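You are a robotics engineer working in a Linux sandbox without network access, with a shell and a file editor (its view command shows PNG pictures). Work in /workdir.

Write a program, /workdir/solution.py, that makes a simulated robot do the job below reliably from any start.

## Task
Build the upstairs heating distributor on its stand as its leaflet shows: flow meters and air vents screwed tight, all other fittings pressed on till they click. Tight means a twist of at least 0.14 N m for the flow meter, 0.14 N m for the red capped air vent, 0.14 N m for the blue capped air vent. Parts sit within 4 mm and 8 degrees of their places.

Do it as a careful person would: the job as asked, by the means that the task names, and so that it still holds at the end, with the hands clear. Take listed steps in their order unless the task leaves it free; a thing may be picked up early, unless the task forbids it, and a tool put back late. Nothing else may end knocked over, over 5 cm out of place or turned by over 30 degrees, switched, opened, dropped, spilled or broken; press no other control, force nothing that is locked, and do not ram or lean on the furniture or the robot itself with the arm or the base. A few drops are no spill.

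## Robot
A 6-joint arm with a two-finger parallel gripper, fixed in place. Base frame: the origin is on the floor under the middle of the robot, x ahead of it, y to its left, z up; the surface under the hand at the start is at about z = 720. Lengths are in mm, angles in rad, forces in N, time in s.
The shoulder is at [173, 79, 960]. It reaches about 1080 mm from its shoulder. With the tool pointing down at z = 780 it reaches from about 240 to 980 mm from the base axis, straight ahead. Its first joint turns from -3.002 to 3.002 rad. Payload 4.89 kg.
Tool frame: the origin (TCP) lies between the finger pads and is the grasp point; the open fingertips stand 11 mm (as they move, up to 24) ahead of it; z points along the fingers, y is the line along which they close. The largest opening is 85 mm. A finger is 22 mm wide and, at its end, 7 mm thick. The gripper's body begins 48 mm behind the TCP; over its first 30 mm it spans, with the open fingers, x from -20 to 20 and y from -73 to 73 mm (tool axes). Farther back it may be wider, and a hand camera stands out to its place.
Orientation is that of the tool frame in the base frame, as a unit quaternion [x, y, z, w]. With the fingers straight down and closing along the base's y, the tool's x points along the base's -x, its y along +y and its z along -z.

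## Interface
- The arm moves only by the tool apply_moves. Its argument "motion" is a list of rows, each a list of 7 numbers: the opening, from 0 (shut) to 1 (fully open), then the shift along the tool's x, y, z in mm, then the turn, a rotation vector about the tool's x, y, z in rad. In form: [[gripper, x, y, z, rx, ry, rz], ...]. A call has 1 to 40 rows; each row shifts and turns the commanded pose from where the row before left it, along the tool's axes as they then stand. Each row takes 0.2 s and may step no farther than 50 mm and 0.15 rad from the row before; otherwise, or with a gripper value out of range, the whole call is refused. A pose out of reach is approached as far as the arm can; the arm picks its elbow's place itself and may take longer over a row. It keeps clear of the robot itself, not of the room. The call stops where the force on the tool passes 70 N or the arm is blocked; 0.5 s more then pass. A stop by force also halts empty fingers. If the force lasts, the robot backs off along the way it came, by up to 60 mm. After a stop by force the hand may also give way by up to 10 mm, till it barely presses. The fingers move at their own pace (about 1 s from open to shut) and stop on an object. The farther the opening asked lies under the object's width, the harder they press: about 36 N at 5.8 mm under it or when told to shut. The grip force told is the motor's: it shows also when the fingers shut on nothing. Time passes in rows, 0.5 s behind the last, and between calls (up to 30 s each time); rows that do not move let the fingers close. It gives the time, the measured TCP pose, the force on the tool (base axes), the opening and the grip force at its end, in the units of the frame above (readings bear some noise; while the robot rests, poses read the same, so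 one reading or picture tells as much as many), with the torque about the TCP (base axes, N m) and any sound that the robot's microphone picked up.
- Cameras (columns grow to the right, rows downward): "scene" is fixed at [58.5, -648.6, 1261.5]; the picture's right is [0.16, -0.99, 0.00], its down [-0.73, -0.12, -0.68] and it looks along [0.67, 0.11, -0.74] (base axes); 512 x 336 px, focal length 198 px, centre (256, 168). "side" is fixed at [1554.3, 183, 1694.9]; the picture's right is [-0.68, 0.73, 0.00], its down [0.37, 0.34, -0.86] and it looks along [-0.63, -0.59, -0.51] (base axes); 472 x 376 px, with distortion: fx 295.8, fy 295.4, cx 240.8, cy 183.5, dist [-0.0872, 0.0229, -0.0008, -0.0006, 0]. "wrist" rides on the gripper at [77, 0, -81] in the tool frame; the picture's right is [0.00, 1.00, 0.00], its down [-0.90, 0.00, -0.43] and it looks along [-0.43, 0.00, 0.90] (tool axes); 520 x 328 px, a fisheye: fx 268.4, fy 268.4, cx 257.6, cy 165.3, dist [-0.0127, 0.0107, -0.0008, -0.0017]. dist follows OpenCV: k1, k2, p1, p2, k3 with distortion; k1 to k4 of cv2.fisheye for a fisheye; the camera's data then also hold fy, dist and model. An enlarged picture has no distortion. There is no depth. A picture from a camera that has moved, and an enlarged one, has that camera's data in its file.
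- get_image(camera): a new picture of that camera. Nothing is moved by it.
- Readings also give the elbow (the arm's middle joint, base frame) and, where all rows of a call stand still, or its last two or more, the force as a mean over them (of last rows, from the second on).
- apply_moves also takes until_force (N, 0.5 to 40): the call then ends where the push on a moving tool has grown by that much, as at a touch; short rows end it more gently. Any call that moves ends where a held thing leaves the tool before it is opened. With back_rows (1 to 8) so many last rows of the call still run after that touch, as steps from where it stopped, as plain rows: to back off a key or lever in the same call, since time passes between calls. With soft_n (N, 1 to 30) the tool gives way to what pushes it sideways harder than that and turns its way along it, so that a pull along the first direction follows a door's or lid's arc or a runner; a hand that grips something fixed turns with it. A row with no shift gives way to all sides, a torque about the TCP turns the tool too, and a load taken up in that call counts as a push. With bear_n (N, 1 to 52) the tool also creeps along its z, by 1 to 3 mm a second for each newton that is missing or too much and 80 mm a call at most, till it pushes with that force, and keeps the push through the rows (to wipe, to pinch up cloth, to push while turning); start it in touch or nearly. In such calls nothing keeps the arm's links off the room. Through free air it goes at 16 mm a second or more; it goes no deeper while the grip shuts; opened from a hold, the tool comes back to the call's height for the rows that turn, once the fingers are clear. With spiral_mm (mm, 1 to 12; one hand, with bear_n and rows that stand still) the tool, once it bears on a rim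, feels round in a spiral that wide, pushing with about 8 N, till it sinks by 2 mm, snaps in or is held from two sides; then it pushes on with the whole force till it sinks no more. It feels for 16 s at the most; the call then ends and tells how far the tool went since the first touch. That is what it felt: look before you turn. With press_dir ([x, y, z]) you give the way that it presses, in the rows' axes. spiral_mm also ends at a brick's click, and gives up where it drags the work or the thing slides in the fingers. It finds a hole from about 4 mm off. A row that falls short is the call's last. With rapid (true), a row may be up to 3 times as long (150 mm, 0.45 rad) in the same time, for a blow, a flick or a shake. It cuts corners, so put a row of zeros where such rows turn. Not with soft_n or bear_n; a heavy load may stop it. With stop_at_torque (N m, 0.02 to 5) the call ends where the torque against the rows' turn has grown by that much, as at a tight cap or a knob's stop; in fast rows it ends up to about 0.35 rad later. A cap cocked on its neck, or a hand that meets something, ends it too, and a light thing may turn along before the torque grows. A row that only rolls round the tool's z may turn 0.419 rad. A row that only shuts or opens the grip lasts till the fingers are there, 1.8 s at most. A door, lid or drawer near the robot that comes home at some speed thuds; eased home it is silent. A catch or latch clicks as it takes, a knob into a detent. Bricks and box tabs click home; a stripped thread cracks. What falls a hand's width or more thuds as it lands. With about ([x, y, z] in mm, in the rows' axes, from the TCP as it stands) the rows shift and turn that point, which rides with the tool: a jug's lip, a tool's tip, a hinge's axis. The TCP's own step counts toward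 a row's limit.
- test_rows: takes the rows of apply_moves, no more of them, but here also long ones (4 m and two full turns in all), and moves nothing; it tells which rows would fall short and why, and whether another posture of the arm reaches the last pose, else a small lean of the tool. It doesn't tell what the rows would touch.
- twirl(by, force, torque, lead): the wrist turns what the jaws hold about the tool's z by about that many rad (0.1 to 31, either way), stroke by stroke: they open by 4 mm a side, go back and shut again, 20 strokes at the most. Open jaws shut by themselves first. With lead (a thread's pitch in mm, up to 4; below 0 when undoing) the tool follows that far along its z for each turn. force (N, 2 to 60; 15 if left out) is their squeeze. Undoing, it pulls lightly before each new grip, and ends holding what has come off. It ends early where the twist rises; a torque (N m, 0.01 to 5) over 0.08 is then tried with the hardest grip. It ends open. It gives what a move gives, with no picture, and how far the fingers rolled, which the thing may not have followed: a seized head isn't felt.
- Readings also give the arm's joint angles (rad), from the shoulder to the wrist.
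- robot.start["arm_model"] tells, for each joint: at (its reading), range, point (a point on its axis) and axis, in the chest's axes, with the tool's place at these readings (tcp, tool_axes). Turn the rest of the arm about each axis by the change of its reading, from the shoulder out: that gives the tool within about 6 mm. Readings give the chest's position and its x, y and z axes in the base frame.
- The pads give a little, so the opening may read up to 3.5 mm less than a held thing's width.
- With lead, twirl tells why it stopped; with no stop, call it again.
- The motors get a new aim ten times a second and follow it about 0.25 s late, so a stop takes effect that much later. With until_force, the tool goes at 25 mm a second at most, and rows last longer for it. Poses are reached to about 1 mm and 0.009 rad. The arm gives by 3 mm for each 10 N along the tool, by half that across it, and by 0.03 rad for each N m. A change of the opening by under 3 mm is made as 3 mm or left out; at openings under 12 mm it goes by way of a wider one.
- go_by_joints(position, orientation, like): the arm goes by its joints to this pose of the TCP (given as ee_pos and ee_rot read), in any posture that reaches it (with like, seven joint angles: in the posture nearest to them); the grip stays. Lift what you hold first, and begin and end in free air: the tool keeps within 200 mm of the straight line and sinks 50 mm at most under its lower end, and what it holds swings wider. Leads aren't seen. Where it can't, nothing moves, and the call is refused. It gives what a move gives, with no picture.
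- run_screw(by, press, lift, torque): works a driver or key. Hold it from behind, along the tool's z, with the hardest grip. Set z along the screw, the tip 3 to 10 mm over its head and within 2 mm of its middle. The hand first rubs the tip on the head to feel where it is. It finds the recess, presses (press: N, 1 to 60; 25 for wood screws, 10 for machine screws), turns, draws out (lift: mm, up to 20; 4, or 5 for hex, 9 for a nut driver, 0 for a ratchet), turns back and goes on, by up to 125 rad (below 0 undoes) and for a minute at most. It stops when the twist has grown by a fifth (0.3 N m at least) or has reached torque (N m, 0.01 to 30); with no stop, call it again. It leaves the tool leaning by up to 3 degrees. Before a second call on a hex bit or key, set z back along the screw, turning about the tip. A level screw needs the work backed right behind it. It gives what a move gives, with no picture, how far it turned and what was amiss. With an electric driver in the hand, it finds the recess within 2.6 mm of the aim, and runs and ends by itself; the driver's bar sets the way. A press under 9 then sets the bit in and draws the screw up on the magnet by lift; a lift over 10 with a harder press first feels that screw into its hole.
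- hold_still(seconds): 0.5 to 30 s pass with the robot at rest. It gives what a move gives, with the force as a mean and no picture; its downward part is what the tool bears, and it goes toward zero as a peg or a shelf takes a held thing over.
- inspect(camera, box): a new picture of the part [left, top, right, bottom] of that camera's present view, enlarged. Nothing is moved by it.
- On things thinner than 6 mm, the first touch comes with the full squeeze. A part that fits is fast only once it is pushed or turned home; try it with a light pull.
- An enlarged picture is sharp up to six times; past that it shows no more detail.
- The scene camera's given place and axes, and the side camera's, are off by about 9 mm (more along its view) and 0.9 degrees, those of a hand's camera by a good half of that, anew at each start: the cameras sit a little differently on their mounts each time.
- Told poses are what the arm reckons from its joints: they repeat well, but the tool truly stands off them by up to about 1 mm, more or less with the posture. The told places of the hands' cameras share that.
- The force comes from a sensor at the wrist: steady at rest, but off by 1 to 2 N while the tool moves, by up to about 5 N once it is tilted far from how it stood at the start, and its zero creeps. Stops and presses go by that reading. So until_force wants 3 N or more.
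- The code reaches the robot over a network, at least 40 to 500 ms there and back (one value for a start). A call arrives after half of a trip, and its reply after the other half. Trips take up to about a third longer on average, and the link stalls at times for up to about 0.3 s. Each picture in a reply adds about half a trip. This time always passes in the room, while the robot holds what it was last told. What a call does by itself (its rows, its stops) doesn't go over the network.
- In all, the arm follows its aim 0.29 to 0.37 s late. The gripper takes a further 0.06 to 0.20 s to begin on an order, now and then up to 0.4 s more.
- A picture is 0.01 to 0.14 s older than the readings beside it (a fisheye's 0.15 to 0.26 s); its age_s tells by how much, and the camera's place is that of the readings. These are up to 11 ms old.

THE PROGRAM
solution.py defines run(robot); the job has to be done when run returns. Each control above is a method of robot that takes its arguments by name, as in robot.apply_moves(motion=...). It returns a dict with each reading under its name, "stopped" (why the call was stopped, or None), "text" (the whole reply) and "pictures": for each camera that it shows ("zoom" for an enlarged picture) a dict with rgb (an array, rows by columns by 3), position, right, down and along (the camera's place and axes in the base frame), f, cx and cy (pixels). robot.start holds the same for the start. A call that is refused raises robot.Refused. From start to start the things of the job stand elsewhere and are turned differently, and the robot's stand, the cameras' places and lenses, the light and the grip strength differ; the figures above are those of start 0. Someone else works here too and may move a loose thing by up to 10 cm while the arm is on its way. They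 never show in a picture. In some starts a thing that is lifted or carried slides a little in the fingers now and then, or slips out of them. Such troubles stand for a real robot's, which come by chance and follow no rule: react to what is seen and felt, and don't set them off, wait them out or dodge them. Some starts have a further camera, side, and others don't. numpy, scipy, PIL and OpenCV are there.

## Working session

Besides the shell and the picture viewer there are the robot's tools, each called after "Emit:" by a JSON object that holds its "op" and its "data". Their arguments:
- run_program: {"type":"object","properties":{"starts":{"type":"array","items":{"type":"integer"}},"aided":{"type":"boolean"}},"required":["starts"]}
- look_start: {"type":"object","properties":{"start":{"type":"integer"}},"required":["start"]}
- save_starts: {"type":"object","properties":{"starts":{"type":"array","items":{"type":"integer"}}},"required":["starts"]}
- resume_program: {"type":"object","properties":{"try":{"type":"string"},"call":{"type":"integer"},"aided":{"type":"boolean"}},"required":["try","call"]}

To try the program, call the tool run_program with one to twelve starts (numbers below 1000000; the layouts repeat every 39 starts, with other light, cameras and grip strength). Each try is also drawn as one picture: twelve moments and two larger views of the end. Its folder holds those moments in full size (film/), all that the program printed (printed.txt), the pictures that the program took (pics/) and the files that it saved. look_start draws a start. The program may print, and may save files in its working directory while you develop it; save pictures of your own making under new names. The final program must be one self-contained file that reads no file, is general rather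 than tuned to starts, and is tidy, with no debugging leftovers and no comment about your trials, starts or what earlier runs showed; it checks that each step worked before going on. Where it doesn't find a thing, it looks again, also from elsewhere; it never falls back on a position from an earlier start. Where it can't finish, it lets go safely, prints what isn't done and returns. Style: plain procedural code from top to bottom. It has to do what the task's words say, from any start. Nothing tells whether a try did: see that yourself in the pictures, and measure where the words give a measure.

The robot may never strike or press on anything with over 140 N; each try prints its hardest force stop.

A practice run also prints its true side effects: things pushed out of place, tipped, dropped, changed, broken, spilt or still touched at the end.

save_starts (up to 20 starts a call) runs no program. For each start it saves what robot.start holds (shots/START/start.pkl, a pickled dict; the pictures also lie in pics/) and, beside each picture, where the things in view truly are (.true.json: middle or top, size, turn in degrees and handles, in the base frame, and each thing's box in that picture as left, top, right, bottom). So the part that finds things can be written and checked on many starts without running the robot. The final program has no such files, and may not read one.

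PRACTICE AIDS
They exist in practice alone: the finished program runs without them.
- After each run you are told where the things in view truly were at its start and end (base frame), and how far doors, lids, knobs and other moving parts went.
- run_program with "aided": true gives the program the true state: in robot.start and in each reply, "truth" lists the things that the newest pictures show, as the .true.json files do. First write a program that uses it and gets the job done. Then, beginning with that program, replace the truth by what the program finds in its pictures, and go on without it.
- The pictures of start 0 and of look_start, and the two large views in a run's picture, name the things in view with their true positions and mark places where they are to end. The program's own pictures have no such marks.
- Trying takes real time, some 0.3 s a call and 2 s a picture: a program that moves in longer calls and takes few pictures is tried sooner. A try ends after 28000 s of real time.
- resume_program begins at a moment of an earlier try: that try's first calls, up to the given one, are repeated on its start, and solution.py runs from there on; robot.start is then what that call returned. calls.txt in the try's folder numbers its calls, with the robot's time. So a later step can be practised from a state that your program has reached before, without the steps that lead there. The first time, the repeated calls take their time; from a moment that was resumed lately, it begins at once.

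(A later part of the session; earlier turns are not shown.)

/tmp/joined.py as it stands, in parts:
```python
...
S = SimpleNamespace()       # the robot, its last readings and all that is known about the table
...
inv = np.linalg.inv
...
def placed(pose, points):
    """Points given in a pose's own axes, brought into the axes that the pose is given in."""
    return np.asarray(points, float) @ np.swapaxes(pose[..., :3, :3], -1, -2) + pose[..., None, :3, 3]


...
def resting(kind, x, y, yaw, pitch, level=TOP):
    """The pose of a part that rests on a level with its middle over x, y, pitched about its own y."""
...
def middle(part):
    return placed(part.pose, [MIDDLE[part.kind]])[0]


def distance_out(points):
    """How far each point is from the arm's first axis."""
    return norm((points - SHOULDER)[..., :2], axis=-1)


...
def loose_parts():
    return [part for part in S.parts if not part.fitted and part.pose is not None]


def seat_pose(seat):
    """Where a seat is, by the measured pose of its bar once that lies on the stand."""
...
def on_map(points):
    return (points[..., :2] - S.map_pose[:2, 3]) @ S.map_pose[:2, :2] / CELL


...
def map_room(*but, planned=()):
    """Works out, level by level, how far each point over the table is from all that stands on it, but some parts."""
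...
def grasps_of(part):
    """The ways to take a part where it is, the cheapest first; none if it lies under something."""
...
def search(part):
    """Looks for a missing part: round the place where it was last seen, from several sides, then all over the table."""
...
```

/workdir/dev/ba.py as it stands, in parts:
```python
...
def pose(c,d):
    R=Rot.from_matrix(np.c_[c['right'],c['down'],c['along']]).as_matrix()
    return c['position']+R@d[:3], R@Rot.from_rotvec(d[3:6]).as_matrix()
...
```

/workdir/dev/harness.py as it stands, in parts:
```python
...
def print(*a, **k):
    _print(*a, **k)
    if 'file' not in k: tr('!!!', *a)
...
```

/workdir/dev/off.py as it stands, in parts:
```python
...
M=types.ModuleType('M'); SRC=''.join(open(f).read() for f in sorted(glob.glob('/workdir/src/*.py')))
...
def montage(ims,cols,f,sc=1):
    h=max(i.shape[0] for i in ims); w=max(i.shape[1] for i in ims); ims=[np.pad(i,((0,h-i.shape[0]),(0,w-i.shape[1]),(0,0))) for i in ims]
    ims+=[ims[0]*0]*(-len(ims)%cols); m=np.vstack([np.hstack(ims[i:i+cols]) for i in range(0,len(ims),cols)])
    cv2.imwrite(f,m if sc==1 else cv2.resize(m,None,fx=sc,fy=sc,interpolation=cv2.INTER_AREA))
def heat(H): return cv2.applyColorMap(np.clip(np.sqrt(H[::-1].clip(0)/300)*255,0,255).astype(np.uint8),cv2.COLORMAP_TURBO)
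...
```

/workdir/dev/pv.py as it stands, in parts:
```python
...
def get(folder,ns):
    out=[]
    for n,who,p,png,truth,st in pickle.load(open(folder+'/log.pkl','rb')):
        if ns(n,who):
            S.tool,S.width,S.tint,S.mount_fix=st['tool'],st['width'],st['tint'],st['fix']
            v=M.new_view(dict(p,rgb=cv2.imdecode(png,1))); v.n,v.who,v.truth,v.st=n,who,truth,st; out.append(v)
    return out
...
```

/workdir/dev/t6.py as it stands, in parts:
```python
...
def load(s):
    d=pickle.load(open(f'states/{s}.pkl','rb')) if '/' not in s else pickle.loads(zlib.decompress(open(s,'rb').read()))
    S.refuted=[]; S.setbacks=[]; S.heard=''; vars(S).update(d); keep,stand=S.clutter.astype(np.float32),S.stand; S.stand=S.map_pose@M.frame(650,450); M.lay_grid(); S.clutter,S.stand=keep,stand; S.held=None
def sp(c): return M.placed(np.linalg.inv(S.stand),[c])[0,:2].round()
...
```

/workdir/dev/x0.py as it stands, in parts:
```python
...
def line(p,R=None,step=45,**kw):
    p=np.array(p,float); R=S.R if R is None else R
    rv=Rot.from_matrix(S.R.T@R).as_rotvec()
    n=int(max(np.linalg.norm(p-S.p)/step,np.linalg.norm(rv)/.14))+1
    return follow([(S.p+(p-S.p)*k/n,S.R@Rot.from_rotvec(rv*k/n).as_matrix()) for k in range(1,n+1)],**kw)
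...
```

```bash
cd /workdir && ls runs/026_start12 && for s in 12 14 16 18 19 22 24 25 26 27 28 31; do echo runs/026_start$s; done | xargs -P 6 -I{} sh -c 'python dev/t7.py {} > view/t7_$(basename {}).txt 2>&1'; cat view/t7_026_*.txt
```

```text
calls.txt
film
film.png
log.pkl
pics
printed.txt
solution.py
trace.txt
runs/026_start12 True calib 0.42 stand [-0.43 -0.12] -0.04 base [-208.  598.] t 88 16
   unused red handle [ 452. -209.] 2.68
   unused red handle [ 452. -138.] 2.71
   err [1.05 0.27] min trust (np.float64(3.34), 'clip') odd []
runs/026_start14 True calib 0.32 stand [-0.23 -0.51] -0.12 base [-209.  598.] t 93 16
   unused red handle [ 458. -209.] 2.66
   unused red handle [ 452. -139.] 2.68
   err [1.22 0.71] min trust (np.float64(3.3), 'clip') odd []
runs/026_start16 True calib 0.34 stand [-0.62  0.61] -0.03 base [-208.  597.] t 83 16
   unused red handle [ 450. -208.] 2.64
   unused red handle [ 450. -139.] 2.69
   err [0.9  0.76] min trust (np.float64(3.44), 'meter') odd []
runs/026_start18 True calib 0.40 stand [-0.02  1.  ] -0.03 base [-100. -650.] t 98 16
   unused red handle [ 451. -208.] 2.61
   unused red handle [ 451. -139.] 2.66
   err [0.74 0.67] min trust (np.float64(3.07), 'clip') odd []
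runs/026_start19 True calib 0.32 stand [-0.53  1.63] 0.08 base [-57. 697.] t 92 16
   unused red handle [ 451. -208.] 2.64
   unused red handle [ 451. -138.] 2.67
   err [1.19 0.9 ] min trust (np.float64(3.37), 'red dial') odd []
runs/026_start22 True calib 0.33 stand [-0.08  0.93] 0.07 base [-107.  697.] t 76 16
   unused red handle [ 450. -208.] 2.62
   unused red handle [ 450. -138.] 2.71
   err [1.35 0.55] min trust (np.float64(3.36), 'clip') odd []
runs/026_start24 True calib 0.38 stand [-0.35  0.75] -0.12 base [-159.  597.] t 100 16
   unused red handle [ 452. -208.] 2.64
   unused red handle [ 457. -138.] 2.73
   err [0.83 0.89] min trust (np.float64(3.35), 'clip') odd []
runs/026_start25 True calib 0.36 stand [0.91 0.75] 0.00 base [-108.  597.] t 91 16
   unused red handle [ 451. -208.] 2.64
   unused red handle [ 457. -140.] 2.81
   err [1.21 0.54] min trust (np.float64(3.3), 'clip') odd []
runs/026_start26 True calib 0.37 stand [-0.37  0.66] 0.09 base [-157.  598.] t 99 16
   unused red handle [ 451. -209.] 2.7
   unused red handle [ 450. -139.] 2.76
   err [0.72 0.56] min trust (np.float64(3.48), 'blue vent') odd []
runs/026_start27 True calib 0.35 stand [-0.9  -0.28] -0.07 base [-108.  598.] t 97 16
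   flow bar     at [ -35. -150.] err [-0.8 -1.5  7. ] yaw -0 tilt 0/0 
   unused red vent [  65. -255.] 2.72
   unused red handle [ 456. -219.] 2.54
   unused red handle [ 450. -139.] 2.62
   err [0.97 0.99] min trust (np.float64(3.28), 'meter') odd []
runs/026_start28 True calib 0.32 stand [-0.09  1.82] -0.07 base [-59. 596.] t 89 16
   unused red handle [ 457. -220.] 2.56
   unused red handle [ 451. -139.] 2.69
   err [1.42 0.54] min trust (np.float64(3.41), 'meter') odd []
runs/026_start31 True calib 0.28 stand [0.25 1.22] -0.07 base [-109.  647.] t 89 16
   unused red handle [ 451. -208.] 2.61
   unused red handle [ 448. -140.] 2.63
   err [1.27 0.91] min trust (np.float64(3.26), 'meter') odd []
```

```bash
cd /workdir && cat > dev/t11.py <<'E'
# far parts in all saved survey states
import sys; sys.path.insert(0,'dev')
from t6 import *
import glob,re
for s in sorted((re.search(r'(\d+).pkl',f).group(1) for f in glob.glob('states/[0-9]*.pkl')),key=int):
    load(s); out=''
    for p,seat in zip(S.parts[:2],M.SEATS):
        q=M.placed(np.linalg.inv(p.pose),S.grid); S.clutter[(abs(q[...,1])<32)&(q[...,0]>-260)&(q[...,0]<195)&(abs(abs(q[...,0])-102)>14)&(S.clutter<70)]=0
        p.pose=M.seat_pose(seat); p.fitted=True
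    for p in M.loose_parts():
        r=M.distance_out(M.middle(p))
        if r>935:
            M.map_room(p); g=M.grasps_of(p); ax=(np.linalg.inv(S.stand)@p.pose)[:3,2 if abs(p.pose[2,2])<.7 else 0]
            out+=f"\n    {p.kind} {sp(M.middle(p))} r{r:.0f} ax{np.degrees(np.arctan2(ax[1],ax[0])):.0f} up{p.pose[2,2]:.1f} cost {g[0].cost if g else np.inf:.1f}"
    print(s,'base',sp(M.SHOULDER),'missing',[p.kind for p in S.parts if p.pose is None],out,flush=True)
E
python dev/t11.py
```

```text
0 base [   7. -717.] missing [] 
    clip [-337.  217.] r995 ax40 up1.0 cost 3.6
1 base [-108.  648.] missing [] 
    blue vent [-465. -224.] r941 ax-49 up0.0 cost 3.3
    actuator [ 300. -224.] r963 ax175 up0.0 cost 3.2
2 base [-109.  647.] missing [] 
    meter [ 252. -248.] r965 ax-177 up0.0 cost 8.7
    meter [ 341. -176.] r938 ax113 up0.0 cost -0.7
3 base [-57. 647.] missing [] 
    meter [ 267. -235.] r940 ax-122 up0.0 cost -0.6
    meter [ 394. -184.] r946 ax-90 up0.0 cost -0.8
4 base [-252. -599.] missing [] 
5 base [-260.  596.] missing [] 
    meter [ 373. -139.] r970 ax-88 up0.0 cost -0.2
6 base [-58. 647.] missing [] 
    red vent [ 378. -221.] r972 ax75 up0.0 cost 2.2
8 base [-109.  598.] missing [] 
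9 base [-58. 647.] missing [] 
    meter [ 384. -193.] r949 ax58 up0.0 cost 1.9
    meter [ 302. -221.] r939 ax80 up0.0 cost -0.7
10 base [-156.  596.] missing [] 
    meter [ 416. -215.] r993 ax-27 up0.0 cost 0.7
11 base [-159.  547.] missing [] 
12 base [-208.  598.] missing [] 
    meter [ 309. -242.] r986 ax56 up0.0 cost inf
    actuator [ 222. -262.] r962 ax85 up0.0 cost 1.6
13 base [-210.  647.] missing [] 
    actuator [419. -50.] r938 ax23 up0.0 cost 3.1
    actuator [ 223. -208.] r958 ax14 up0.0 cost 3.4
    actuator [ 397. -202.] r1043 ax-139 up0.0 cost inf
    actuator [ 305. -199.] r990 ax8 up0.0 cost 11.3
14 base [-209.  598.] missing [] 
    red vent [ 411. -108.] r940 ax95 up0.0 cost 2.4
    meter [ 373. -176.] r969 ax25 up0.0 cost 7.2
    actuator [ 246. -221.] r937 ax104 up0.0 cost 0.1
15 base [-109.  598.] missing [] 
16 base [-208.  597.] missing [] 
17 base [-108.  696.] missing [] 
    meter [  82. -262.] r977 ax115 up0.0 cost inf
    actuator [ 389. -206.] r1030 ax-112 up0.0 cost inf
    actuator [ 299. -245.] r1025 ax-2 up0.0 cost inf
    red handle [-423. -210.] r959 ax73 up0.0 cost 1.5
18 base [-100. -650.] missing [] 
19 base [-57. 697.] missing [] 
    clip [-343. -231.] r971 ax146 up1.0 cost 3.4
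    meter [ 310. -221.] r989 ax-149 up0.0 cost inf
    red handle [-414. -195.] r961 ax80 up0.0 cost 1.5
20 base [-159.  696.] missing [] 
    red vent [ 312. -187.] r1000 ax169 up0.0 cost inf
    meter [ 232. -269.] r1041 ax-97 up0.0 cost inf
    actuator [434. -42.] r946 ax-127 up0.0 cost 3.1
    actuator [ 400. -133.] r999 ax-57 up0.0 cost 4.1
    blue dial [-432. -242.] r977 ax-24 up1.0 cost 0.4
21 base [-259.  597.] missing [] 
    meter [ 346. -208.] r1007 ax-108 up0.0 cost inf
    actuator [ 399. -115.] r969 ax-86 up0.0 cost 6.1
22 base [-107.  697.] missing [] 
    red vent [ 401. -135.] r975 ax-87 up0.0 cost 2.5
    meter [ 317. -184.] r978 ax-178 up0.0 cost 5.8
    actuator [ 220. -216.] r970 ax83 up0.0 cost 1.9
23 base [-209.  647.] missing [] 
    meter [ 306. -155.] r954 ax38 up0.0 cost 2.0
    actuator [ 402. -170.] r1021 ax88 up0.0 cost inf
24 base [-159.  597.] missing [] 
    red vent [ 387. -171.] r942 ax-175 up0.0 cost 2.4
25 base [-108.  597.] missing [] 
    meter [ 374. -229.] r957 ax-178 up0.0 cost 1.9
26 base [-157.  598.] missing [] 
    meter [ 355. -228.] r971 ax54 up0.0 cost 34.7
27 base [-108.  598.] missing [] 
28 base [-59. 596.] missing [] 
29 base [-58. 698.] missing [] 
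    blue vent [-400. -243.] r1001 ax-76 up0.0 cost 35.7
    actuator [ 375. -165.] r965 ax-178 up0.0 cost 3.3
    red dial [-296. -221.] r949 ax-21 up1.0 cost 0.2
30 base [-160.  697.] missing [] 
    meter [ 306. -170.] r984 ax140 up0.0 cost 0.7
    actuator [ 222. -243.] r1014 ax176 up0.0 cost inf
    actuator [439. -34.] r945 ax-168 up0.0 cost 1.2
31 base [-109.  647.] missing [] 
    meter [ 301. -236.] r974 ax9 up0.0 cost 5.4
    meter [ 414. -129.] r936 ax5 up0.0 cost -0.5
35 base [-209.  647.] missing [] 
    actuator [ 246. -260.] r1014 ax-150 up0.0 cost inf
37 base [-208.  647.] missing [] 
    meter [ 199. -282.] r1015 ax-120 up0.0 cost inf
    meter [ 225. -198.] r950 ax-87 up0.0 cost -0.1
    actuator [ 306. -142.] r941 ax-97 up0.0 cost 2.6
    actuator [ 358. -238.] r1050 ax75 up0.0 cost inf
    actuator [ 383. -113.] r962 ax70 up0.0 cost 3.2
```

```bash
cd /workdir && for r in 021_start13 023_start13 023_start23 025_start30 025_start29 025_start17 025_start20; do echo == $r; grep -nE -- "--- rake|!!! search|!!! Setback" runs/$r/trace.txt | cut -c1-190 | head -14; done; cat dev/off.py dev/pv.py
```

```text
== 021_start13
== 023_start13
177:--- rake actuator [ 305.7 -200.4   20. ] 991
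184:--- raked to [ 333.1 -119.9   20. ] True
185:--- rake actuator [ 394.6 -205.3   20. ] 1044
192:--- raked to [ 408.6 -152.1   20. ] True
208:!!! search actuator (array([301.3, -93.2,  20. ]), 'actuator: truth-belief [0.4 0.1 0. ] yaw -49.0 vs 40 tilt 91 vs 90')
243:--- rake actuator [ 417.5 -150.6   20. ] 1014
250:--- raked to [405.5 -66.4  20. ] True
266:!!! search actuator (array([347. , -43.6,  20. ]), 'actuator: truth-belief [-0.8 -2.4  0. ] yaw 177.0 vs -95 tilt 91 vs 90')
329:!!! Setback: a finger met something beside the clip.
340:!!! Setback: a finger met something beside the clip.
351:!!! Setback: a finger met something beside the clip.
362:!!! Setback: a finger met something beside the clip.
373:!!! Setback: a finger met something beside the clip.
== 023_start23
154:--- rake actuator [ 401.5 -170.8   20. ] 1021
161:--- raked to [408.2 -56.   20. ] True
177:!!! search actuator (array([433., -60.,  20.]), 'actuator: truth-belief [-0.9 -0.7  0. ] yaw 16.0 vs 100 tilt 91 vs 90')
218:!!! Setback: the clip did not click.
539:!!! Setback: the meter left the fingers.
545:!!! search meter (array([430.6, 235.3,  13. ]), 'meter: truth-belief [-0.4  1.1  0. ] yaw -15.0 vs 74 tilt 91 vs 90')
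749:!!! Setback: the actuator left the fingers.
755:!!! search actuator (array([298. ,  79. ,  25.8]), 'actuator: truth-belief [-1.1 -0.5 -0.8] yaw 98.0 vs 11 tilt 0 vs 0')
819:!!! Setback: the blue handle left the fingers.
825:!!! search blue handle (array([-256.6, -207. ,    9.5]), 'blue handle: no truth')
== 025_start30
134:--- rake actuator [ 221.6 -242.1   20. ] 1014
141:--- raked to [ 233.3 -158.    20. ] True
157:!!! search actuator (array([ 228.7, -144.5,   20. ]), 'actuator: truth-belief [-0.  -0.9  0. ] yaw -47.0 vs -138 tilt 91 vs 90')
== 025_start29
149:--- rake blue vent [-400.7 -242.4   15. ] 1001
156:--- raked to [-358.6 -207.    15. ] True
172:!!! search blue vent (array([-351.3, -231.6,   15. ]), 'blue vent: truth-belief [-0.3 -1.6  0. ] yaw -128.0 vs -34 tilt 91 vs 90')
487:!!! Setback: the meter left the fingers.
493:!!! search meter (array([209. ,  12.5,  13. ]), 'meter: truth-belief [-0.9 -0.4  0. ] yaw 163.0 vs -108 tilt 91 vs 90')
624:!!! Setback: the actuator left the fingers.
630:!!! search actuator (array([284. ,  83.2,  20. ]), 'actuator: truth-belief [-1.9  0.5  0. ] yaw 100.0 vs -168 tilt 91 vs 90')
689:!!! Setback: the actuator is no longer where it was.
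769:!!! Setback: the actuator is no longer where it was.
== 025_start17
134:--- rake meter [  82.5 -263.2   13. ] 978
135:--- raked to [  82.1 -262.1   13. ] False
136:--- rake actuator [ 298.9 -244.9   20. ] 1025
143:--- raked to [ 308.7 -160.4   20. ] True
144:--- rake actuator [ 388.9 -206.3   20. ] 1030
151:--- raked to [ 390.6 -121.3   20. ] True
167:!!! search actuator (array([ 410.6, -123.9,   20. ]), 'actuator: truth-belief [ 0.7 -0.3  0. ] yaw -175.0 vs -92 tilt 91 vs 90')
172:!!! Setback: the meter is out of reach.
178:!!! Setback: the meter is out of reach.
184:!!! Setback: the meter is out of reach.
190:!!! Setback: the meter is out of reach.
196:!!! Setback: the meter is out of reach.
202:!!! Setback: the meter is out of reach.
208:!!! Setback: the meter is out of reach.
== 025_start20
127:--- rake red vent [ 311.6 -187.    15. ] 1001
134:--- raked to [ 329.1 -103.8   15. ] True
135:--- rake meter [ 232.6 -268.8   13. ] 1041
143:--- raked to [ 157.5 -229.1   13. ] True
160:!!! search red vent (array([327.6, -96. ,  15. ]), 'red vent: truth-belief [-0.  -1.3  0. ] yaw -58.0 vs -143 tilt 91 vs 90')
166:!!! search meter (array([ 157.2, -263.5,   13. ]), 'meter: truth-belief [ 1.8 -2.3  0. ] yaw 41.0 vs -46 tilt 91 vs 90')
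182:--- rake meter [ 156.5 -264.1   13. ] 1011
189:--- raked to [ 217.  -166.3   13. ] True
220:!!! search meter (array([ 219.5, -265. ,   13. ]), 'meter: truth-belief [ 2.6 -2.2  0. ] yaw -141.0 vs -54 tilt 91 vs 90')
235:--- rake meter [ 220.5 -267.2   13. ] 1035
242:--- raked to [ 256.8 -158.1   13. ] True
258:!!! search meter (array([ 270.6, -271.4,   13. ]), 'meter: truth-belief [ 1.8 -2.7  0. ] yaw 40.0 vs -54 tilt 91 vs 90')
273:--- rake meter [ 270.  -272.8   13. ] 1060
276:!!! Setback: something was in the way of the arm.
# offline helpers: load the source parts as one module
import sys,glob,types,pickle,time,numpy as np,cv2
from scipy.spatial.transform import Rotation as Rot
np.set_printoptions(precision=2,suppress=True,linewidth=200)
M=types.ModuleType('M'); SRC=''.join(open(f).read() for f in sorted(glob.glob('/workdir/src/*.py')))
open('/tmp/joined.py','w').write(SRC); exec(compile(SRC,'/tmp/joined.py','exec'),M.__dict__); S=M.S
NAMES={'saddle clip':'clip','flow meter':'meter','red capped air vent':'red vent','blue capped air vent':'blue vent','valve actuator':'actuator','flow bar':'flow bar','return bar':'return bar','red dial thermometer':'red dial','blue dial thermometer':'blue dial'}
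def overlay(view,solids,im=None,col=(0,255,255)):
    im=view.rgb[...,::-1].copy() if im is None else im
    for c,p in solids:
        cv2.polylines(im,[cv2.convexHull(np.round(M.pixels(view,c)*16).clip(-9e4,9e4).astype(np.int32))],True,col,1,cv2.LINE_AA,4)
    return im
PAL=np.array([[0,160,0],[0,0,255],[255,60,0],[0,180,255],[255,255,255],[130,130,130],[120,0,120],[0,0,0]],float)
def paintim(view): return np.clip(view.paints.astype(float)/100@PAL,0,255).astype(np.uint8)
def montage(ims,cols,f,sc=1):
    h=max(i.shape[0] for i in ims); w=max(i.shape[1] for i in ims); ims=[np.pad(i,((0,h-i.shape[0]),(0,w-i.shape[1]),(0,0))) for i in ims]
    ims+=[ims[0]*0]*(-len(ims)%cols); m=np.vstack([np.hstack(ims[i:i+cols]) for i in range(0,len(ims),cols)])
    cv2.imwrite(f,m if sc==1 else cv2.resize(m,None,fx=sc,fy=sc,interpolation=cv2.INTER_AREA))
def heat(H): return cv2.applyColorMap(np.clip(np.sqrt(H[::-1].clip(0)/300)*255,0,255).astype(np.uint8),cv2.COLORMAP_TURBO)
def views_of(folder):
    "all logged pictures of a run as views, with call number, caller, truth and state"
    out=[]
    for n,who,p,png,truth,st in pickle.load(open(folder+'/log.pkl','rb')):
        S.tool,S.width,S.tint,S.mount_fix=st['tool'],st['width'],st['tint'],st['fix']
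        v=M.new_view(dict(p,rgb=cv2.imdecode(png,1))); v.n,v.who,v.truth,v.st=n,who,truth,st; out.append(v)
    return out
# picture viewer: pv.py folder:call,call ...  [-o overlay] [-p paints] [c=cols] [s=scale]
import sys; sys.path.insert(0,'dev')
from off import *
def get(folder,ns):
    out=[]
    for n,who,p,png,truth,st in pickle.load(open(folder+'/log.pkl','rb')):
        if ns(n,who):
            S.tool,S.width,S.tint,S.mount_fix=st['tool'],st['width'],st['tint'],st['fix']
            v=M.new_view(dict(p,rgb=cv2.imdecode(png,1))); v.n,v.who,v.truth,v.st=n,who,truth,st; out.append(v)
    return out
def restore(v):
    st=v.st; S.mount_fix,S.stand,S.tint,S.tool,S.held=st['fix'],st['stand'],st['tint'],st['tool'],None
    S.parts=[types.SimpleNamespace(kind=k,pose=p,fitted=f) for k,p,f in st['parts']]
if __name__=='__main__':
    ims=[]; o=dict(a.split('=') for a in sys.argv[1:] if '=' in a)
    for a in sys.argv[1:]:
        if ':' not in a: continue
        f,ns=a.split(':'); ns=[int(x) for x in ns.split(',')]
        for v in get('runs/'+f.replace('s','_start'),lambda n,w:n in ns):
            restore(v); im=v.rgb[...,::-1].copy()
            if '-o' in sys.argv:
                overlay(v,M.known_solids(),im)
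                if v.st['held']: overlay(v,M.solids_of(M.SHAPES[v.st['held']],v.tool@v.st['hold']),im,(255,0,255))
            cv2.putText(im,f'{f}:{v.n}',(5,20),0,.7,(255,255,0),2); ims.append(im)
            if '-p' in sys.argv: ims.append(paintim(v))
    montage(ims,int(o.get('c',3)),'view/a.png',float(o.get('s',1)))
```

View /workdir/runs/025_start20/film.png

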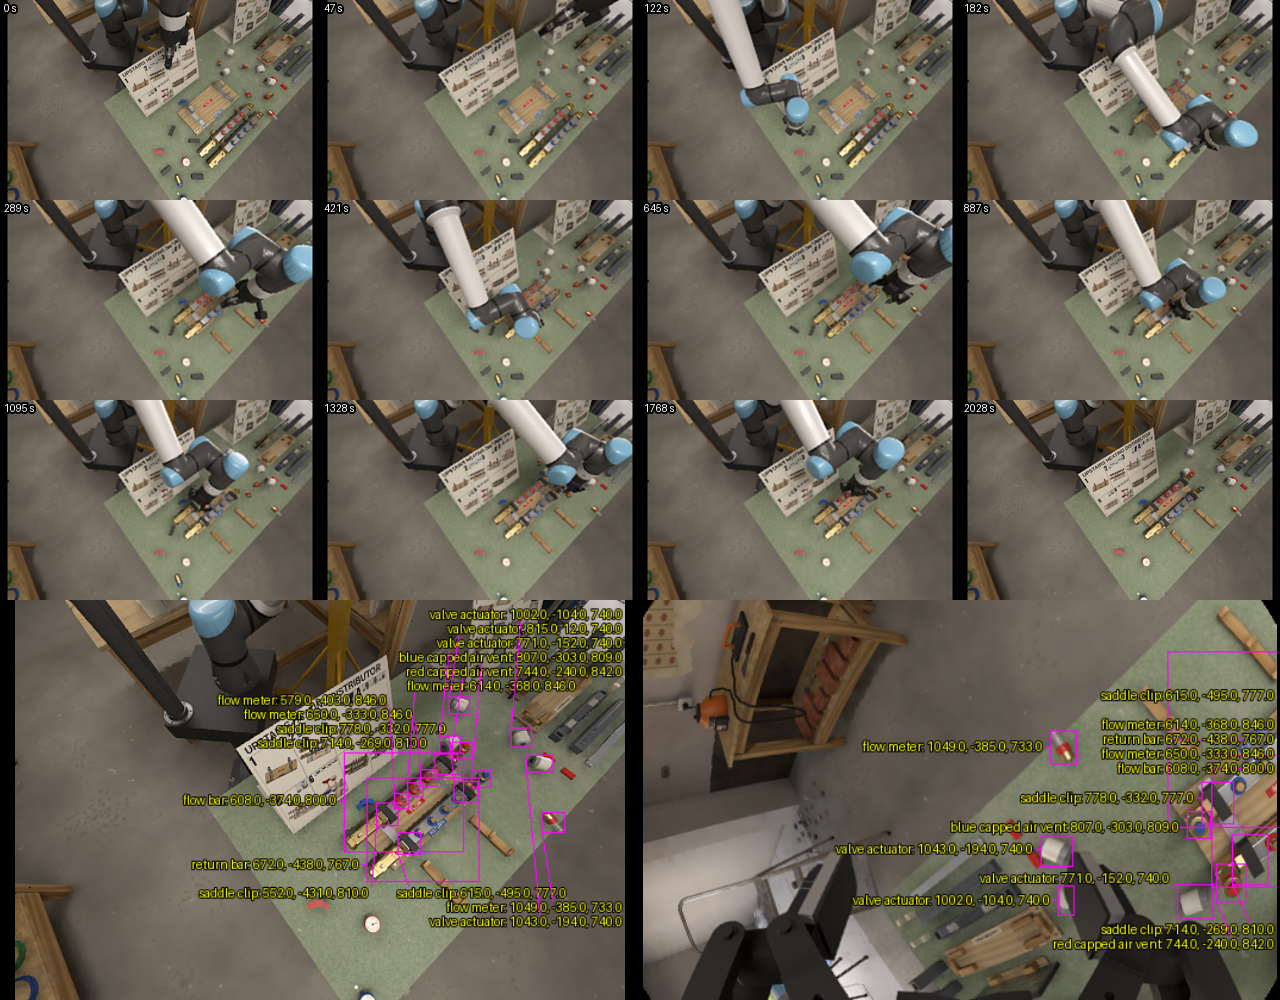

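```bash
cd /workdir && sed -n 127,143p runs/025_start20/trace.txt | cut -c1-250; echo; sed -n 176,220p runs/025_start20/trace.txt | cut -c1-250; sed -n 235,242p runs/025_start20/trace.txt | cut -c1-250;  sed -n 273,282p runs/025_start20/trace.txt | cut -c1-300
```

```text
--- rake red vent [ 311.6 -187.    15. ] 1001
104 draw_in/rake/travel 6  t 229.8 [871.3, -380.8, 898.5] F [0.0, 0.3, -7.3] T [-0.07, 0.05, 0.0] w 31.9
105 draw_in/rake/lower 12 {'until_force': 6} t 234.4 [871.4, -380.6, 838.2] F [-0.2, -0.1, -7.0] T [-0.01, 0.01, 0.02] w 31.9
   above -0.5
106 draw_in/rake 24 {'until_force': 6} t 239.9 [815.1, -294.4, 839.0] F [0.2, -0.3, -6.9] T [0.01, 0.05, 0.01] w 31.9
107 draw_in/rake/sweep 1  t 240.8 [819.6, -301.5, 839.4] F [-0.1, 0.3, -6.6] T [-0.07, 0.03, 0.02] w 31.9
108 draw_in/rake/back_off 5  t 242.5 [819.5, -301.6, 899.9] F [-0.5, 0.4, -7.0] T [-0.09, -0.01, 0.0] w 31.9
--- raked to [ 329.1 -103.8   15. ] True
--- rake meter [ 232.6 -268.8   13. ] 1041
109 draw_in/rake/travel 40  t 251.7 [940.2, -233.2, 939.9] F [-0.1, 0.8, -7.1] T [-0.08, 0.04, -0.01] w 31.9
110 draw_in/rake/travel 2  t 252.8 [958.3, -240.8, 871.6] F [-0.3, 0.4, -6.8] T [-0.02, -0.02, 0.02] w 31.9
111 draw_in/rake/lower 12 {'until_force': 6} t 256.6 [958.2, -241.0, 812.1] F [0.0, 0.2, -7.0] T [0.02, 0.04, 0.03] w 31.9
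   above 0.1
112 draw_in/rake 24 {'until_force': 6} t 262.0 [859.4, -271.1, 812.3] F [-0.2, 0.8, -6.9] T [-0.05, 0.0, 0.01] w 31.9
113 draw_in/rake/sweep 1  t 262.9 [867.0, -268.2, 812.8] F [-0.3, 0.2, -7.1] T [-0.01, -0.02, 0.01] w 31.9
114 draw_in/rake/back_off 5  t 264.6 [867.4, -268.3, 872.8] F [-0.9, 0.1, -7.5] T [0.01, -0.09, 0.01] w 31.9
--- raked to [ 157.5 -229.1   13. ] True

138 draw_in/take/picture picture 
139 draw_in/take/sweep 1  t 337.7 [664.6, -443.2, 827.9] F [1.7, -0.7, 0.0] T [0.04, 0.17, 0.17] w 47.9
140 draw_in/take/lower 9 {'until_force': 7} t 340.7 [664.3, -443.6, 777.7] F [2.1, -0.5, 0.0] T [0.03, 0.23, 0.17] w 47.9
   above -0.1
141 draw_in/take/grip 1  t 342.6 [664.7, -444.0, 777.9] F [2.2, -3.6, -0.4] T [0.11, -0.1, 0.15] w 31.9
142 draw_in/take/back_off 5  t 344.3 [664.9, -443.4, 837.8] F [2.5, -0.6, -7.8] T [-0.02, 0.3, 0.2] w 31.9
--- rake meter [ 156.5 -264.1   13. ] 1011
143 draw_in/rake/travel 6  t 346.9 [812.1, -545.5, 898.1] F [0.4, 0.1, -7.9] T [-0.04, 0.08, 0.0] w 31.9
144 draw_in/rake/lower 12 {'until_force': 6} t 350.7 [812.1, -545.8, 838.3] F [1.3, -0.5, -6.7] T [0.01, 0.23, 0.04] w 31.9
   above -0.6
145 draw_in/rake 30 {'until_force': 6} t 357.4 [781.5, -417.2, 838.7] F [0.7, -0.1, -7.6] T [-0.01, 0.12, 0.02] w 31.9
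146 draw_in/rake/sweep 1  t 358.3 [783.5, -425.5, 838.4] F [0.4, 0.0, -7.5] T [-0.05, 0.12, 0.0] w 31.9
147 draw_in/rake/back_off 5  t 359.9 [784.0, -425.0, 897.9] F [0.4, 0.4, -8.6] T [-0.07, 0.06, -0.01] w 31.9
--- raked to [ 217.  -166.3   13. ] True
148 lay_in/bring/travel 9  t 362.6 [664.4, -443.7, 822.3] F [2.2, -0.2, -7.0] T [-0.14, 0.34, 0.17] w 31.9
149 feel_along/hop_down/lower 19 {'until_force': 10} t 366.2 [663.7, -444.9, 784.1] F [1.7, -2.5, -6.6] T [0.07, 0.18, 0.22] w 31.9 STOP
   above 6.2
150 feel_along/hop_down/sweep 1  t 367.1 [663.7, -445.2, 789.6] F [-0.1, -7.9, -11.5] T [0.02, 0.13, 0.41] w 31.9
151 feel_along/hop_down/lower 14 {'until_force': 10} t 368.8 [663.9, -444.9, 787.5] F [1.7, -3.1, -7.4] T [0.05, 0.29, 0.31] w 31.9 STOP
   above 9.6
152 feel_along/hop_down/sweep 1  t 369.7 [662.5, -446.4, 794.5] F [5.9, 0.3, -8.8] T [-0.04, 0.34, 0.29] w 31.9
153 feel_along/hop_down/lower 15 {'until_force': 10} t 372.1 [662.1, -446.7, 783.9] F [3.0, -1.8, -6.5] T [0.01, 0.29, 0.31] w 31.9 STOP
   above 6.0
154 feel_along/hop_down/sweep 1  t 373.0 [663.8, -445.1, 789.5] F [-0.1, -8.0, -10.9] T [0.04, 0.08, 0.25] w 31.9
155 feel_along/hop_down/lower 14 {'until_force': 10} t 374.8 [663.7, -445.0, 787.7] F [1.1, -2.3, -8.1] T [0.05, 0.23, 0.19] w 31.9 STOP
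   above 9.8
156 feel_along/hop_down/sweep 1  t 375.6 [662.9, -445.9, 793.0] F [10.4, 3.6, -11.8] T [-0.14, 0.32, 0.11] w 31.9
157 feel_along/hop_down/lower 15 {'until_force': 10} t 378.0 [661.9, -446.7, 784.6] F [4.5, -1.8, -7.6] T [-0.04, 0.25, 0.12] w 31.9 STOP
   above 6.7
158 feel_along/hop_down/sweep 1  t 378.9 [662.7, -446.2, 791.4] F [2.1, -0.6, -8.0] T [-0.01, 0.26, 0.17] w 31.9
159 feel_along/hop_down/lower 15 {'until_force': 10} t 381.2 [663.6, -445.4, 784.2] F [1.3, -0.5, -5.4] T [0.17, 0.13, 0.22] w 31.9 STOP
   above 6.3
160 lay_in/let_go/grip 1  t 382.2 [662.7, -445.4, 784.4] F [1.7, -0.8, -0.2] T [0.08, 0.16, 0.16] w 41.7
161 lay_in/let_go/back_off 5  t 383.9 [662.6, -445.3, 844.5] F [1.8, -0.8, -1.5] T [0.13, 0.09, 0.16] w 41.7
162 measure_bar/look_at/travel 32  t 391.2 [701.5, -428.1, 901.9] F [-0.5, 0.4, -0.2] T [-0.08, -0.06, 0.02] w 85.1
163 measure_bar/look_at/picture picture 
164 measure_bar/look_at/travel 20  t 396.8 [683.3, -401.4, 901.4] F [-0.3, -0.3, 0.4] T [0.03, -0.06, 0.01] w 85.1
165 measure_bar/look_at/picture picture 
   bar True [  1.1 -45.   29.5] return bar: truth-belief [ 0.6 -0.3 -4. ] yaw 45.0 vs 45 tilt 0 vs 0
=== checkpoint 165  cpu 57 wall 406
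166 search/look_at/travel 6  t 399.7 [862.2, -294.4, 1002.5] F [0.2, -0.9, -0.5] T [0.09, 0.02, 0.03] w 85.1
167 search/look_at/picture picture 
168 search/look_at/travel 12  t 403.6 [938.3, -268.0, 953.2] F [-0.2, 0.0, -1.3] T [-0.03, -0.11, 0.01] w 85.1
169 search/look_at/picture picture 
!!! search meter (array([ 219.5, -265. ,   13. ]), 'meter: truth-belief [ 2.6 -2.2  0. ] yaw -141.0 vs -54 tilt 91 vs 90')
--- rake meter [ 220.5 -267.2   13. ] 1035
180 draw_in/rake/travel 7  t 427.6 [850.7, -484.4, 898.8] F [0.3, 0.7, -8.0] T [-0.1, 0.04, 0.01] w 31.9
181 draw_in/rake/lower 12 {'until_force': 6} t 431.4 [851.0, -484.9, 837.7] F [0.3, -0.6, -8.1] T [0.05, 0.06, 0.04] w 31.9
   above -0.9
182 draw_in/rake 30 {'until_force': 6} t 438.1 [790.7, -365.4, 839.4] F [1.4, -0.8, -7.8] T [0.12, 0.24, 0.05] w 31.9
183 draw_in/rake/sweep 1  t 439.0 [794.1, -372.1, 839.2] F [0.2, 0.1, -7.7] T [-0.03, 0.08, 0.0] w 31.9
184 draw_in/rake/back_off 5  t 440.7 [794.5, -372.2, 898.6] F [1.0, 0.4, -8.2] T [-0.08, 0.15, -0.03] w 31.9
--- raked to [ 256.8 -158.1   13. ] True
--- rake meter [ 270.  -272.8   13. ] 1060
207 draw_in/rake/travel 13  t 503.5 [1004.6, -212.5, 872.4] F [0.2, 0.7, -8.6] T [-0.18, -0.06, -0.01] w 31.9
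208 draw_in/rake/travel 4  t 505.2 [927.4, -285.5, 883.2] F [-0.9, 0.8, -7.8] T [-0.16, -0.11, 0.06] w 31.9
!!! Setback: something was in the way of the arm.
209 recover/back_off 5  t 507.0 [931.3, -285.2, 942.6] F [-0.7, 0.4, -8.9] T [-0.2, -0.1, 0.04] w 31.9
210 lay_in/bring/travel 8  t 509.3 [680.2, -427.5, 823.8] F [5.8, 4.8, -9.9] T [0.22, -0.27, -0.13] w 31.9
211 feel_along/hop_down/lower 19 {'until_force': 10} t 511.8 [677.9, -431.5, 791.1] F [-1.4, -0.3, -2.6] T [0.18, -0.32, 0.12] w 31.9 STOP
   above 14.3
212 feel_along/hop_down/sweep 1  t 512.7 [678.1, -430.8, 795.8] F [2.2, -3.8, -9.9] T [-0.16, -0.18, 0.07] w 31.9
213 feel_along/hop_down/lower 16 {'until_force': 10} t 514.4 [680.1, -429.1, 791.2] F [-0.5, -3.3, -4.0] T [0.13, -0.27, 0.17] w 31.9 STOP
```

```bash
cd /workdir && grep -l "leant on" runs/*/trace.txt runs/*/printed.txt 2>/dev/null; grep -h "leant on" runs/*/trace.txt | cut -c1-420 | head; grep -h "blocked" runs/*/trace.txt | cut -c1-420 | head -5; pip list 2>/dev/null | head -40
```

```text
runs/019_start13/trace.txt
runs/019_start3/trace.txt
runs/021_start13/trace.txt
runs/021_start13/printed.txt
248 set_down/lower 12 {'until_force': 4} t 821.4 [844.0, -113.0, 759.4] F [0.2, 0.7, 1.0] T [-0.08, 0.04, -0.06] w 25.6 the forearm leant on something, up to 7 N STOP
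460 take/lower 9 {'until_force': 7} t 1629.8 [1019.9, -232.9, 758.2] F [0.3, 1.0, 1.5] T [-0.06, 0.15, -0.06] w 67.1 the upper arm leant on something, up to 59 N hardest press of base, trunk or arm so far: 59 N
461 recover/back_off 5  t 1631.6 [1019.1, -232.5, 810.2] F [-0.1, 1.0, 0.5] T [-0.09, 0.03, -0.04] w 67.1 the upper arm leant on something, up to 59 N hardest press of base, trunk or arm so far: 59 N
467 take/lower 9 {'until_force': 7} t 1643.5 [1020.0, -233.6, 757.6] F [0.4, 1.1, 0.8] T [-0.1, 0.1, -0.06] w 67.1 the upper arm leant on something, up to 64 N hardest press of base, trunk or arm so far: 64 N
468 recover/back_off 5  t 1645.2 [1018.9, -232.7, 809.2] F [0.2, 0.5, 0.3] T [-0.03, 0.06, -0.03] w 67.1 the upper arm leant on something, up to 64 N hardest press of base, trunk or arm so far: 64 N
474 take/lower 9 {'until_force': 7} t 1657.3 [1019.5, -238.4, 788.2] F [-0.1, 2.5, 0.5] T [-0.31, 0.01, -0.2] w 56.3 the upper arm leant on something, up to 76 N hardest press of base, trunk or arm so far: 76 N stops so far: 1 stopped in row 9: the arm was blocked (upper arm on something outside); the commanded pose is now the measured one
475 recover/back_off 5  t 1659.1 [1006.9, -228.6, 845.3] F [-0.5, 2.4, 0.3] T [-0.29, -0.05, -0.21] w 56.3 the upper arm leant on something, up to 43 N hardest press of base, trunk or arm so far: 76 N stops so far: 1
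481 take/lower 9 {'until_force': 7} t 1674.0 [1019.7, -236.0, 793.1] F [-0.3, 2.1, 0.4] T [-0.27, -0.03, -0.17] w 56.3 the upper arm leant on something, up to 78 N hardest press of base, trunk or arm so far: 78 N stops so far: 2 stopped in row 9: the arm was blocked (upper arm on something outside); the commanded pose is now the measured one
482 recover/back_off 5  t 1675.7 [1005.6, -226.1, 850.2] F [-0.1, 2.0, 0.2] T [-0.24, -0.01, -0.15] w 56.3 the upper arm leant on something, up to 33 N hardest press of base, trunk or arm so far: 78 N stops so far: 2
488 take/lower 9 {'until_force': 7} t 1689.5 [1018.6, -228.3, 761.2] F [0.2, 0.6, 0.2] T [-0.07, 0.05, -0.03] w 56.3 the upper arm leant on something, up to 32 N hardest press of base, trunk or arm so far: 78 N stops so far: 2
474 take/lower 9 {'until_force': 7} t 1657.3 [1019.5, -238.4, 788.2] F [-0.1, 2.5, 0.5] T [-0.31, 0.01, -0.2] w 56.3 the upper arm leant on something, up to 76 N hardest press of base, trunk or arm so far: 76 N stops so far: 1 stopped in row 9: the arm was blocked (upper arm on something outside); the commanded pose is now the measured one
481 take/lower 9 {'until_force': 7} t 1674.0 [1019.7, -236.0, 793.1] F [-0.3, 2.1, 0.4] T [-0.27, -0.03, -0.17] w 56.3 the upper arm leant on something, up to 78 N hardest press of base, trunk or arm so far: 78 N stops so far: 2 stopped in row 9: the arm was blocked (upper arm on something outside); the commanded pose is now the measured one
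306 set_down/lower 12 {'until_force': 4} t 1046.2 [808.1, -21.2, 765.4] F [-0.2, -0.1, -0.1] T [0.01, 0.07, -0.05] w 25.7 the forearm leant on something, up to 81 N hardest press of base, trunk or arm so far: 80 N stops so far: 1 stopped in row 12: the arm was blocked (forearm on something outside); the commanded pose is now the measured one
```

```bash
cd /workdir && cat > dev/t12.py <<'E'
# picture of a layout's map with the reach of lying meters
import sys; sys.path.insert(0,'dev')
from t6 import *
def seat_bars():
    for p,seat in zip(S.parts[:2],M.SEATS):
        q=M.placed(np.linalg.inv(p.pose),S.grid); S.clutter[(abs(q[...,1])<32)&(q[...,0]>-260)&(q[...,0]<195)&(abs(abs(q[...,0])-102)>14)&(S.clutter<70)]=0
        p.pose=M.seat_pose(seat); p.fitted=True
def mapim(k=2):
    M.map_room(); im=heat(S.heights); im[~S.table[::-1]&(S.heights[::-1]==0)]=(60,60,60)
    return cv2.resize(im,None,fx=k,fy=k,interpolation=cv2.INTER_NEAREST)
def px(p,k=2):
    c=M.on_map(np.asarray(p,float)); return int(c[0]*k),int((S.grid.shape[0]-c[1])*k)
if __name__=='__main__':
    ims=[]
    for s in sys.argv[1:]:
        load(s); seat_bars(); im=mapim(); parts=S.parts; S.parts=parts[:2]; M.map_room()
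        for x in range(-100,450,50):
            for y in range(-280,-120,35):
                c=M.placed(S.stand,[(x,y,0)])[0]
                if M.distance_out(c)<900 or M.distance_out(c)>1040: continue
                for a in np.arange(6)*np.pi/6:
                    p=types.SimpleNamespace(kind='meter',pose=M.resting('meter',c[0],c[1],a,np.pi/2)); g=M.grasps_of(p)
                    d=np.array([np.cos(a),np.sin(a),0])*14; cost=g[0].cost if g else 99
                    cv2.line(im,px(c-d),px(c+d),(0,255,0) if cost<12 else (0,255,255) if cost<40 else (0,0,255),1)
        for r in (900,950,1000): cv2.circle(im,px(M.SHOULDER),int(r/2.5*2),(255,255,255),1)
        ims.append(im[140:680,120:1000])
    montage(ims,2,'view/a.png')
E
time python dev/t12.py 20 17 37 12
```

```text
real	0m30.549s
user	0m30.499s
sys	0m0.135s
```

View /workdir/view/a.png

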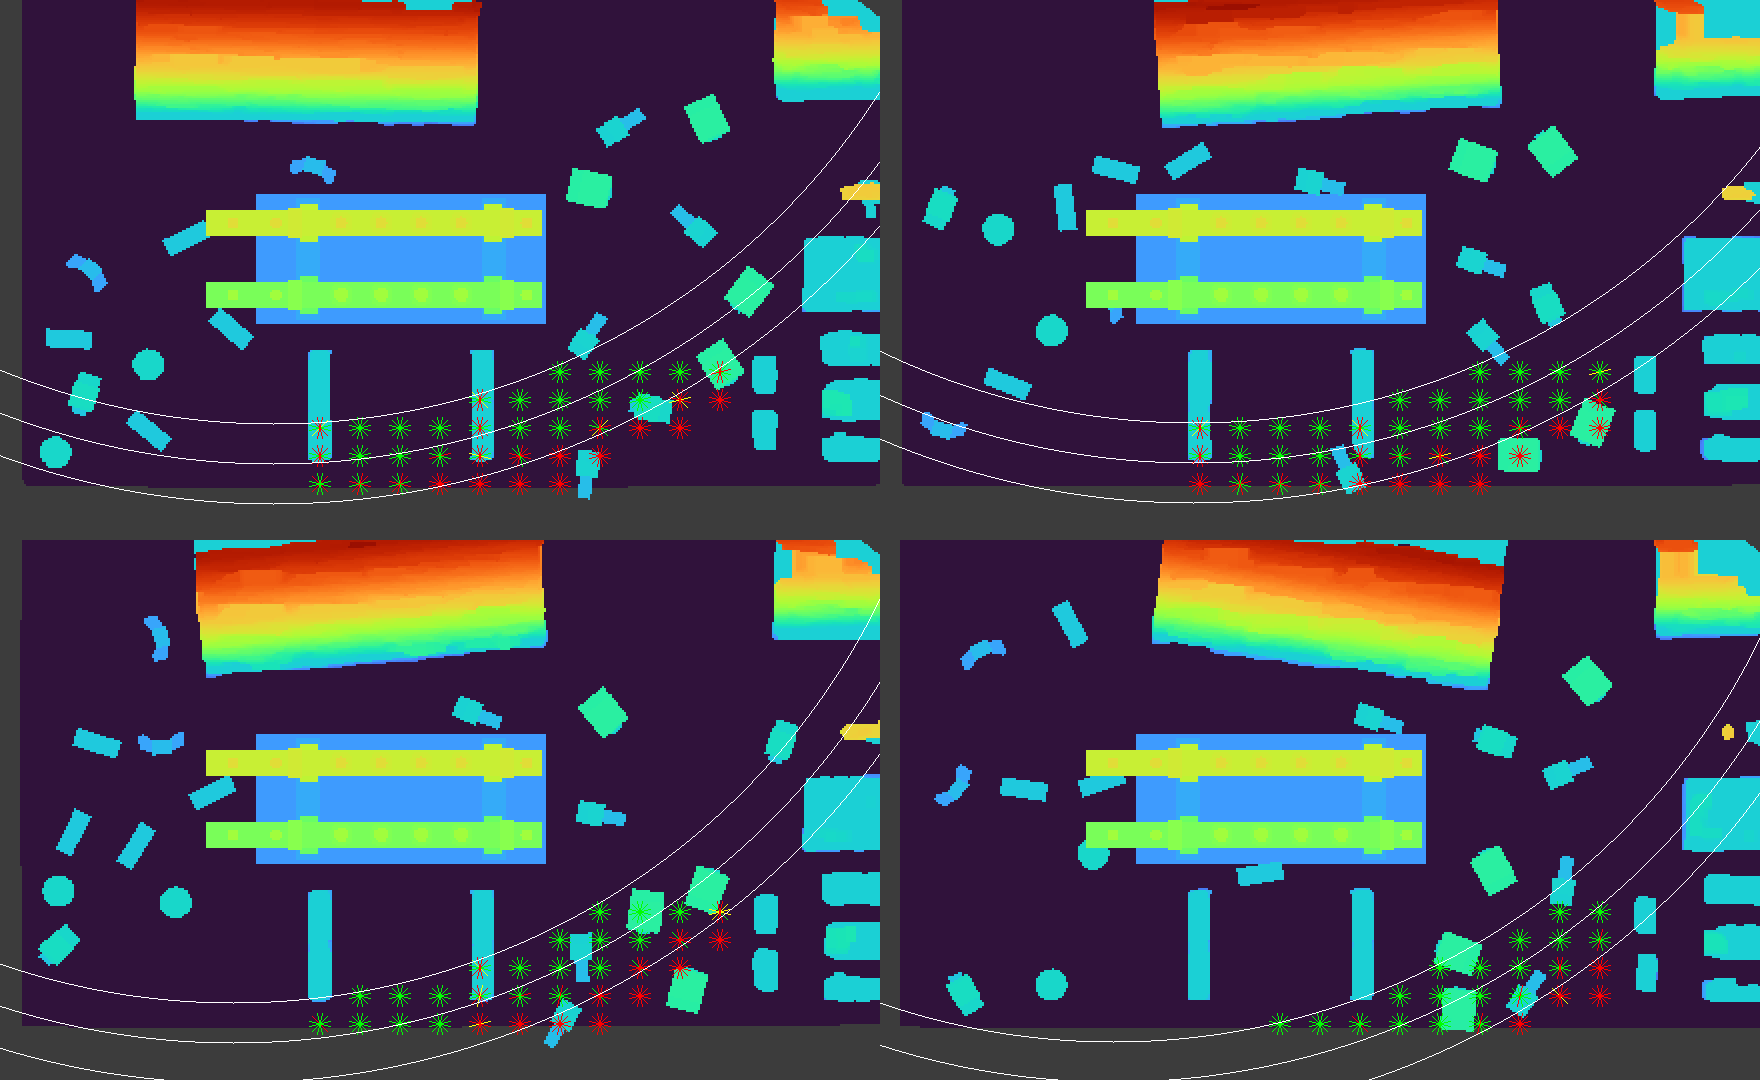

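```bash
cd /workdir && ls shots | head -50 | tr '\n' ' '; python - <<'E'
import json,glob,collections
c=collections.Counter()
for f in glob.glob('shots/*/pics/*.true.json'):
    d=json.load(open(f))
    d=d if isinstance(d,list) else d.get('things',d)
    for x in d:
        c[x['name'],tuple(x.get('size',()))]+=1
for k,v in sorted(c.items()): print(k,v)
E
grep -n "picture" runs/025_start17/trace.txt | sed -n 30,50p | cut -c1-100; python dev/pv.py 025s17:99,101 c=2 2>&1 | tail -1
```

```text
0 1 10 1001 10010 11 12 13 14 15 16 17 18 19 2 20 2002 21 22 23 24 25 26 27 28 29 3 30 3003 31 32 33 34 35 36 37 38 4 4004 5 500011 5005 6 6006 7 7007 8 8008 9 900012 ('blue capped air vent', (30.0, 30.0, 50.0)) 152
('flow bar', (417.0, 41.0, 58.0)) 152
('flow meter', (26.0, 26.0, 58.0)) 608
('red capped air vent', (30.0, 30.0, 50.0)) 152
('return bar', (417.0, 41.0, 58.0)) 152
('saddle clip', (20.0, 55.0, 23.0)) 608
('valve actuator', (40.0, 40.0, 51.0)) 608
104:87 take/picture picture 
116:97 measure_bar/look_at/picture picture 
118:99 measure_bar/look_at/picture picture 
122:101 recheck/look_at/picture picture 
125:103 recheck/look_at/picture picture 
128:105 draw_in/take/picture picture 
158:125 measure_bar/look_at/picture picture 
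160:127 measure_bar/look_at/picture picture 
164:129 search/look_at/picture picture 
166:131 search/look_at/picture picture 
170:133 recheck/look_at/picture picture 
176:136 recheck/look_at/picture picture 
182:139 recheck/look_at/picture picture 
188:142 recheck/look_at/picture picture 
194:145 recheck/look_at/picture picture 
200:148 recheck/look_at/picture picture 
206:151 recheck/look_at/picture picture 
212:154 recheck/look_at/picture picture 
218:157 recheck/look_at/picture picture 
224:160 recheck/look_at/picture picture 
230:163 recheck/look_at/picture picture 
```

```bash
cd /workdir && python dev/pv.py 025s17:101,133,136,139 c=2 s=.9 2>&1 | tail -1
```

```text
(no output)
```

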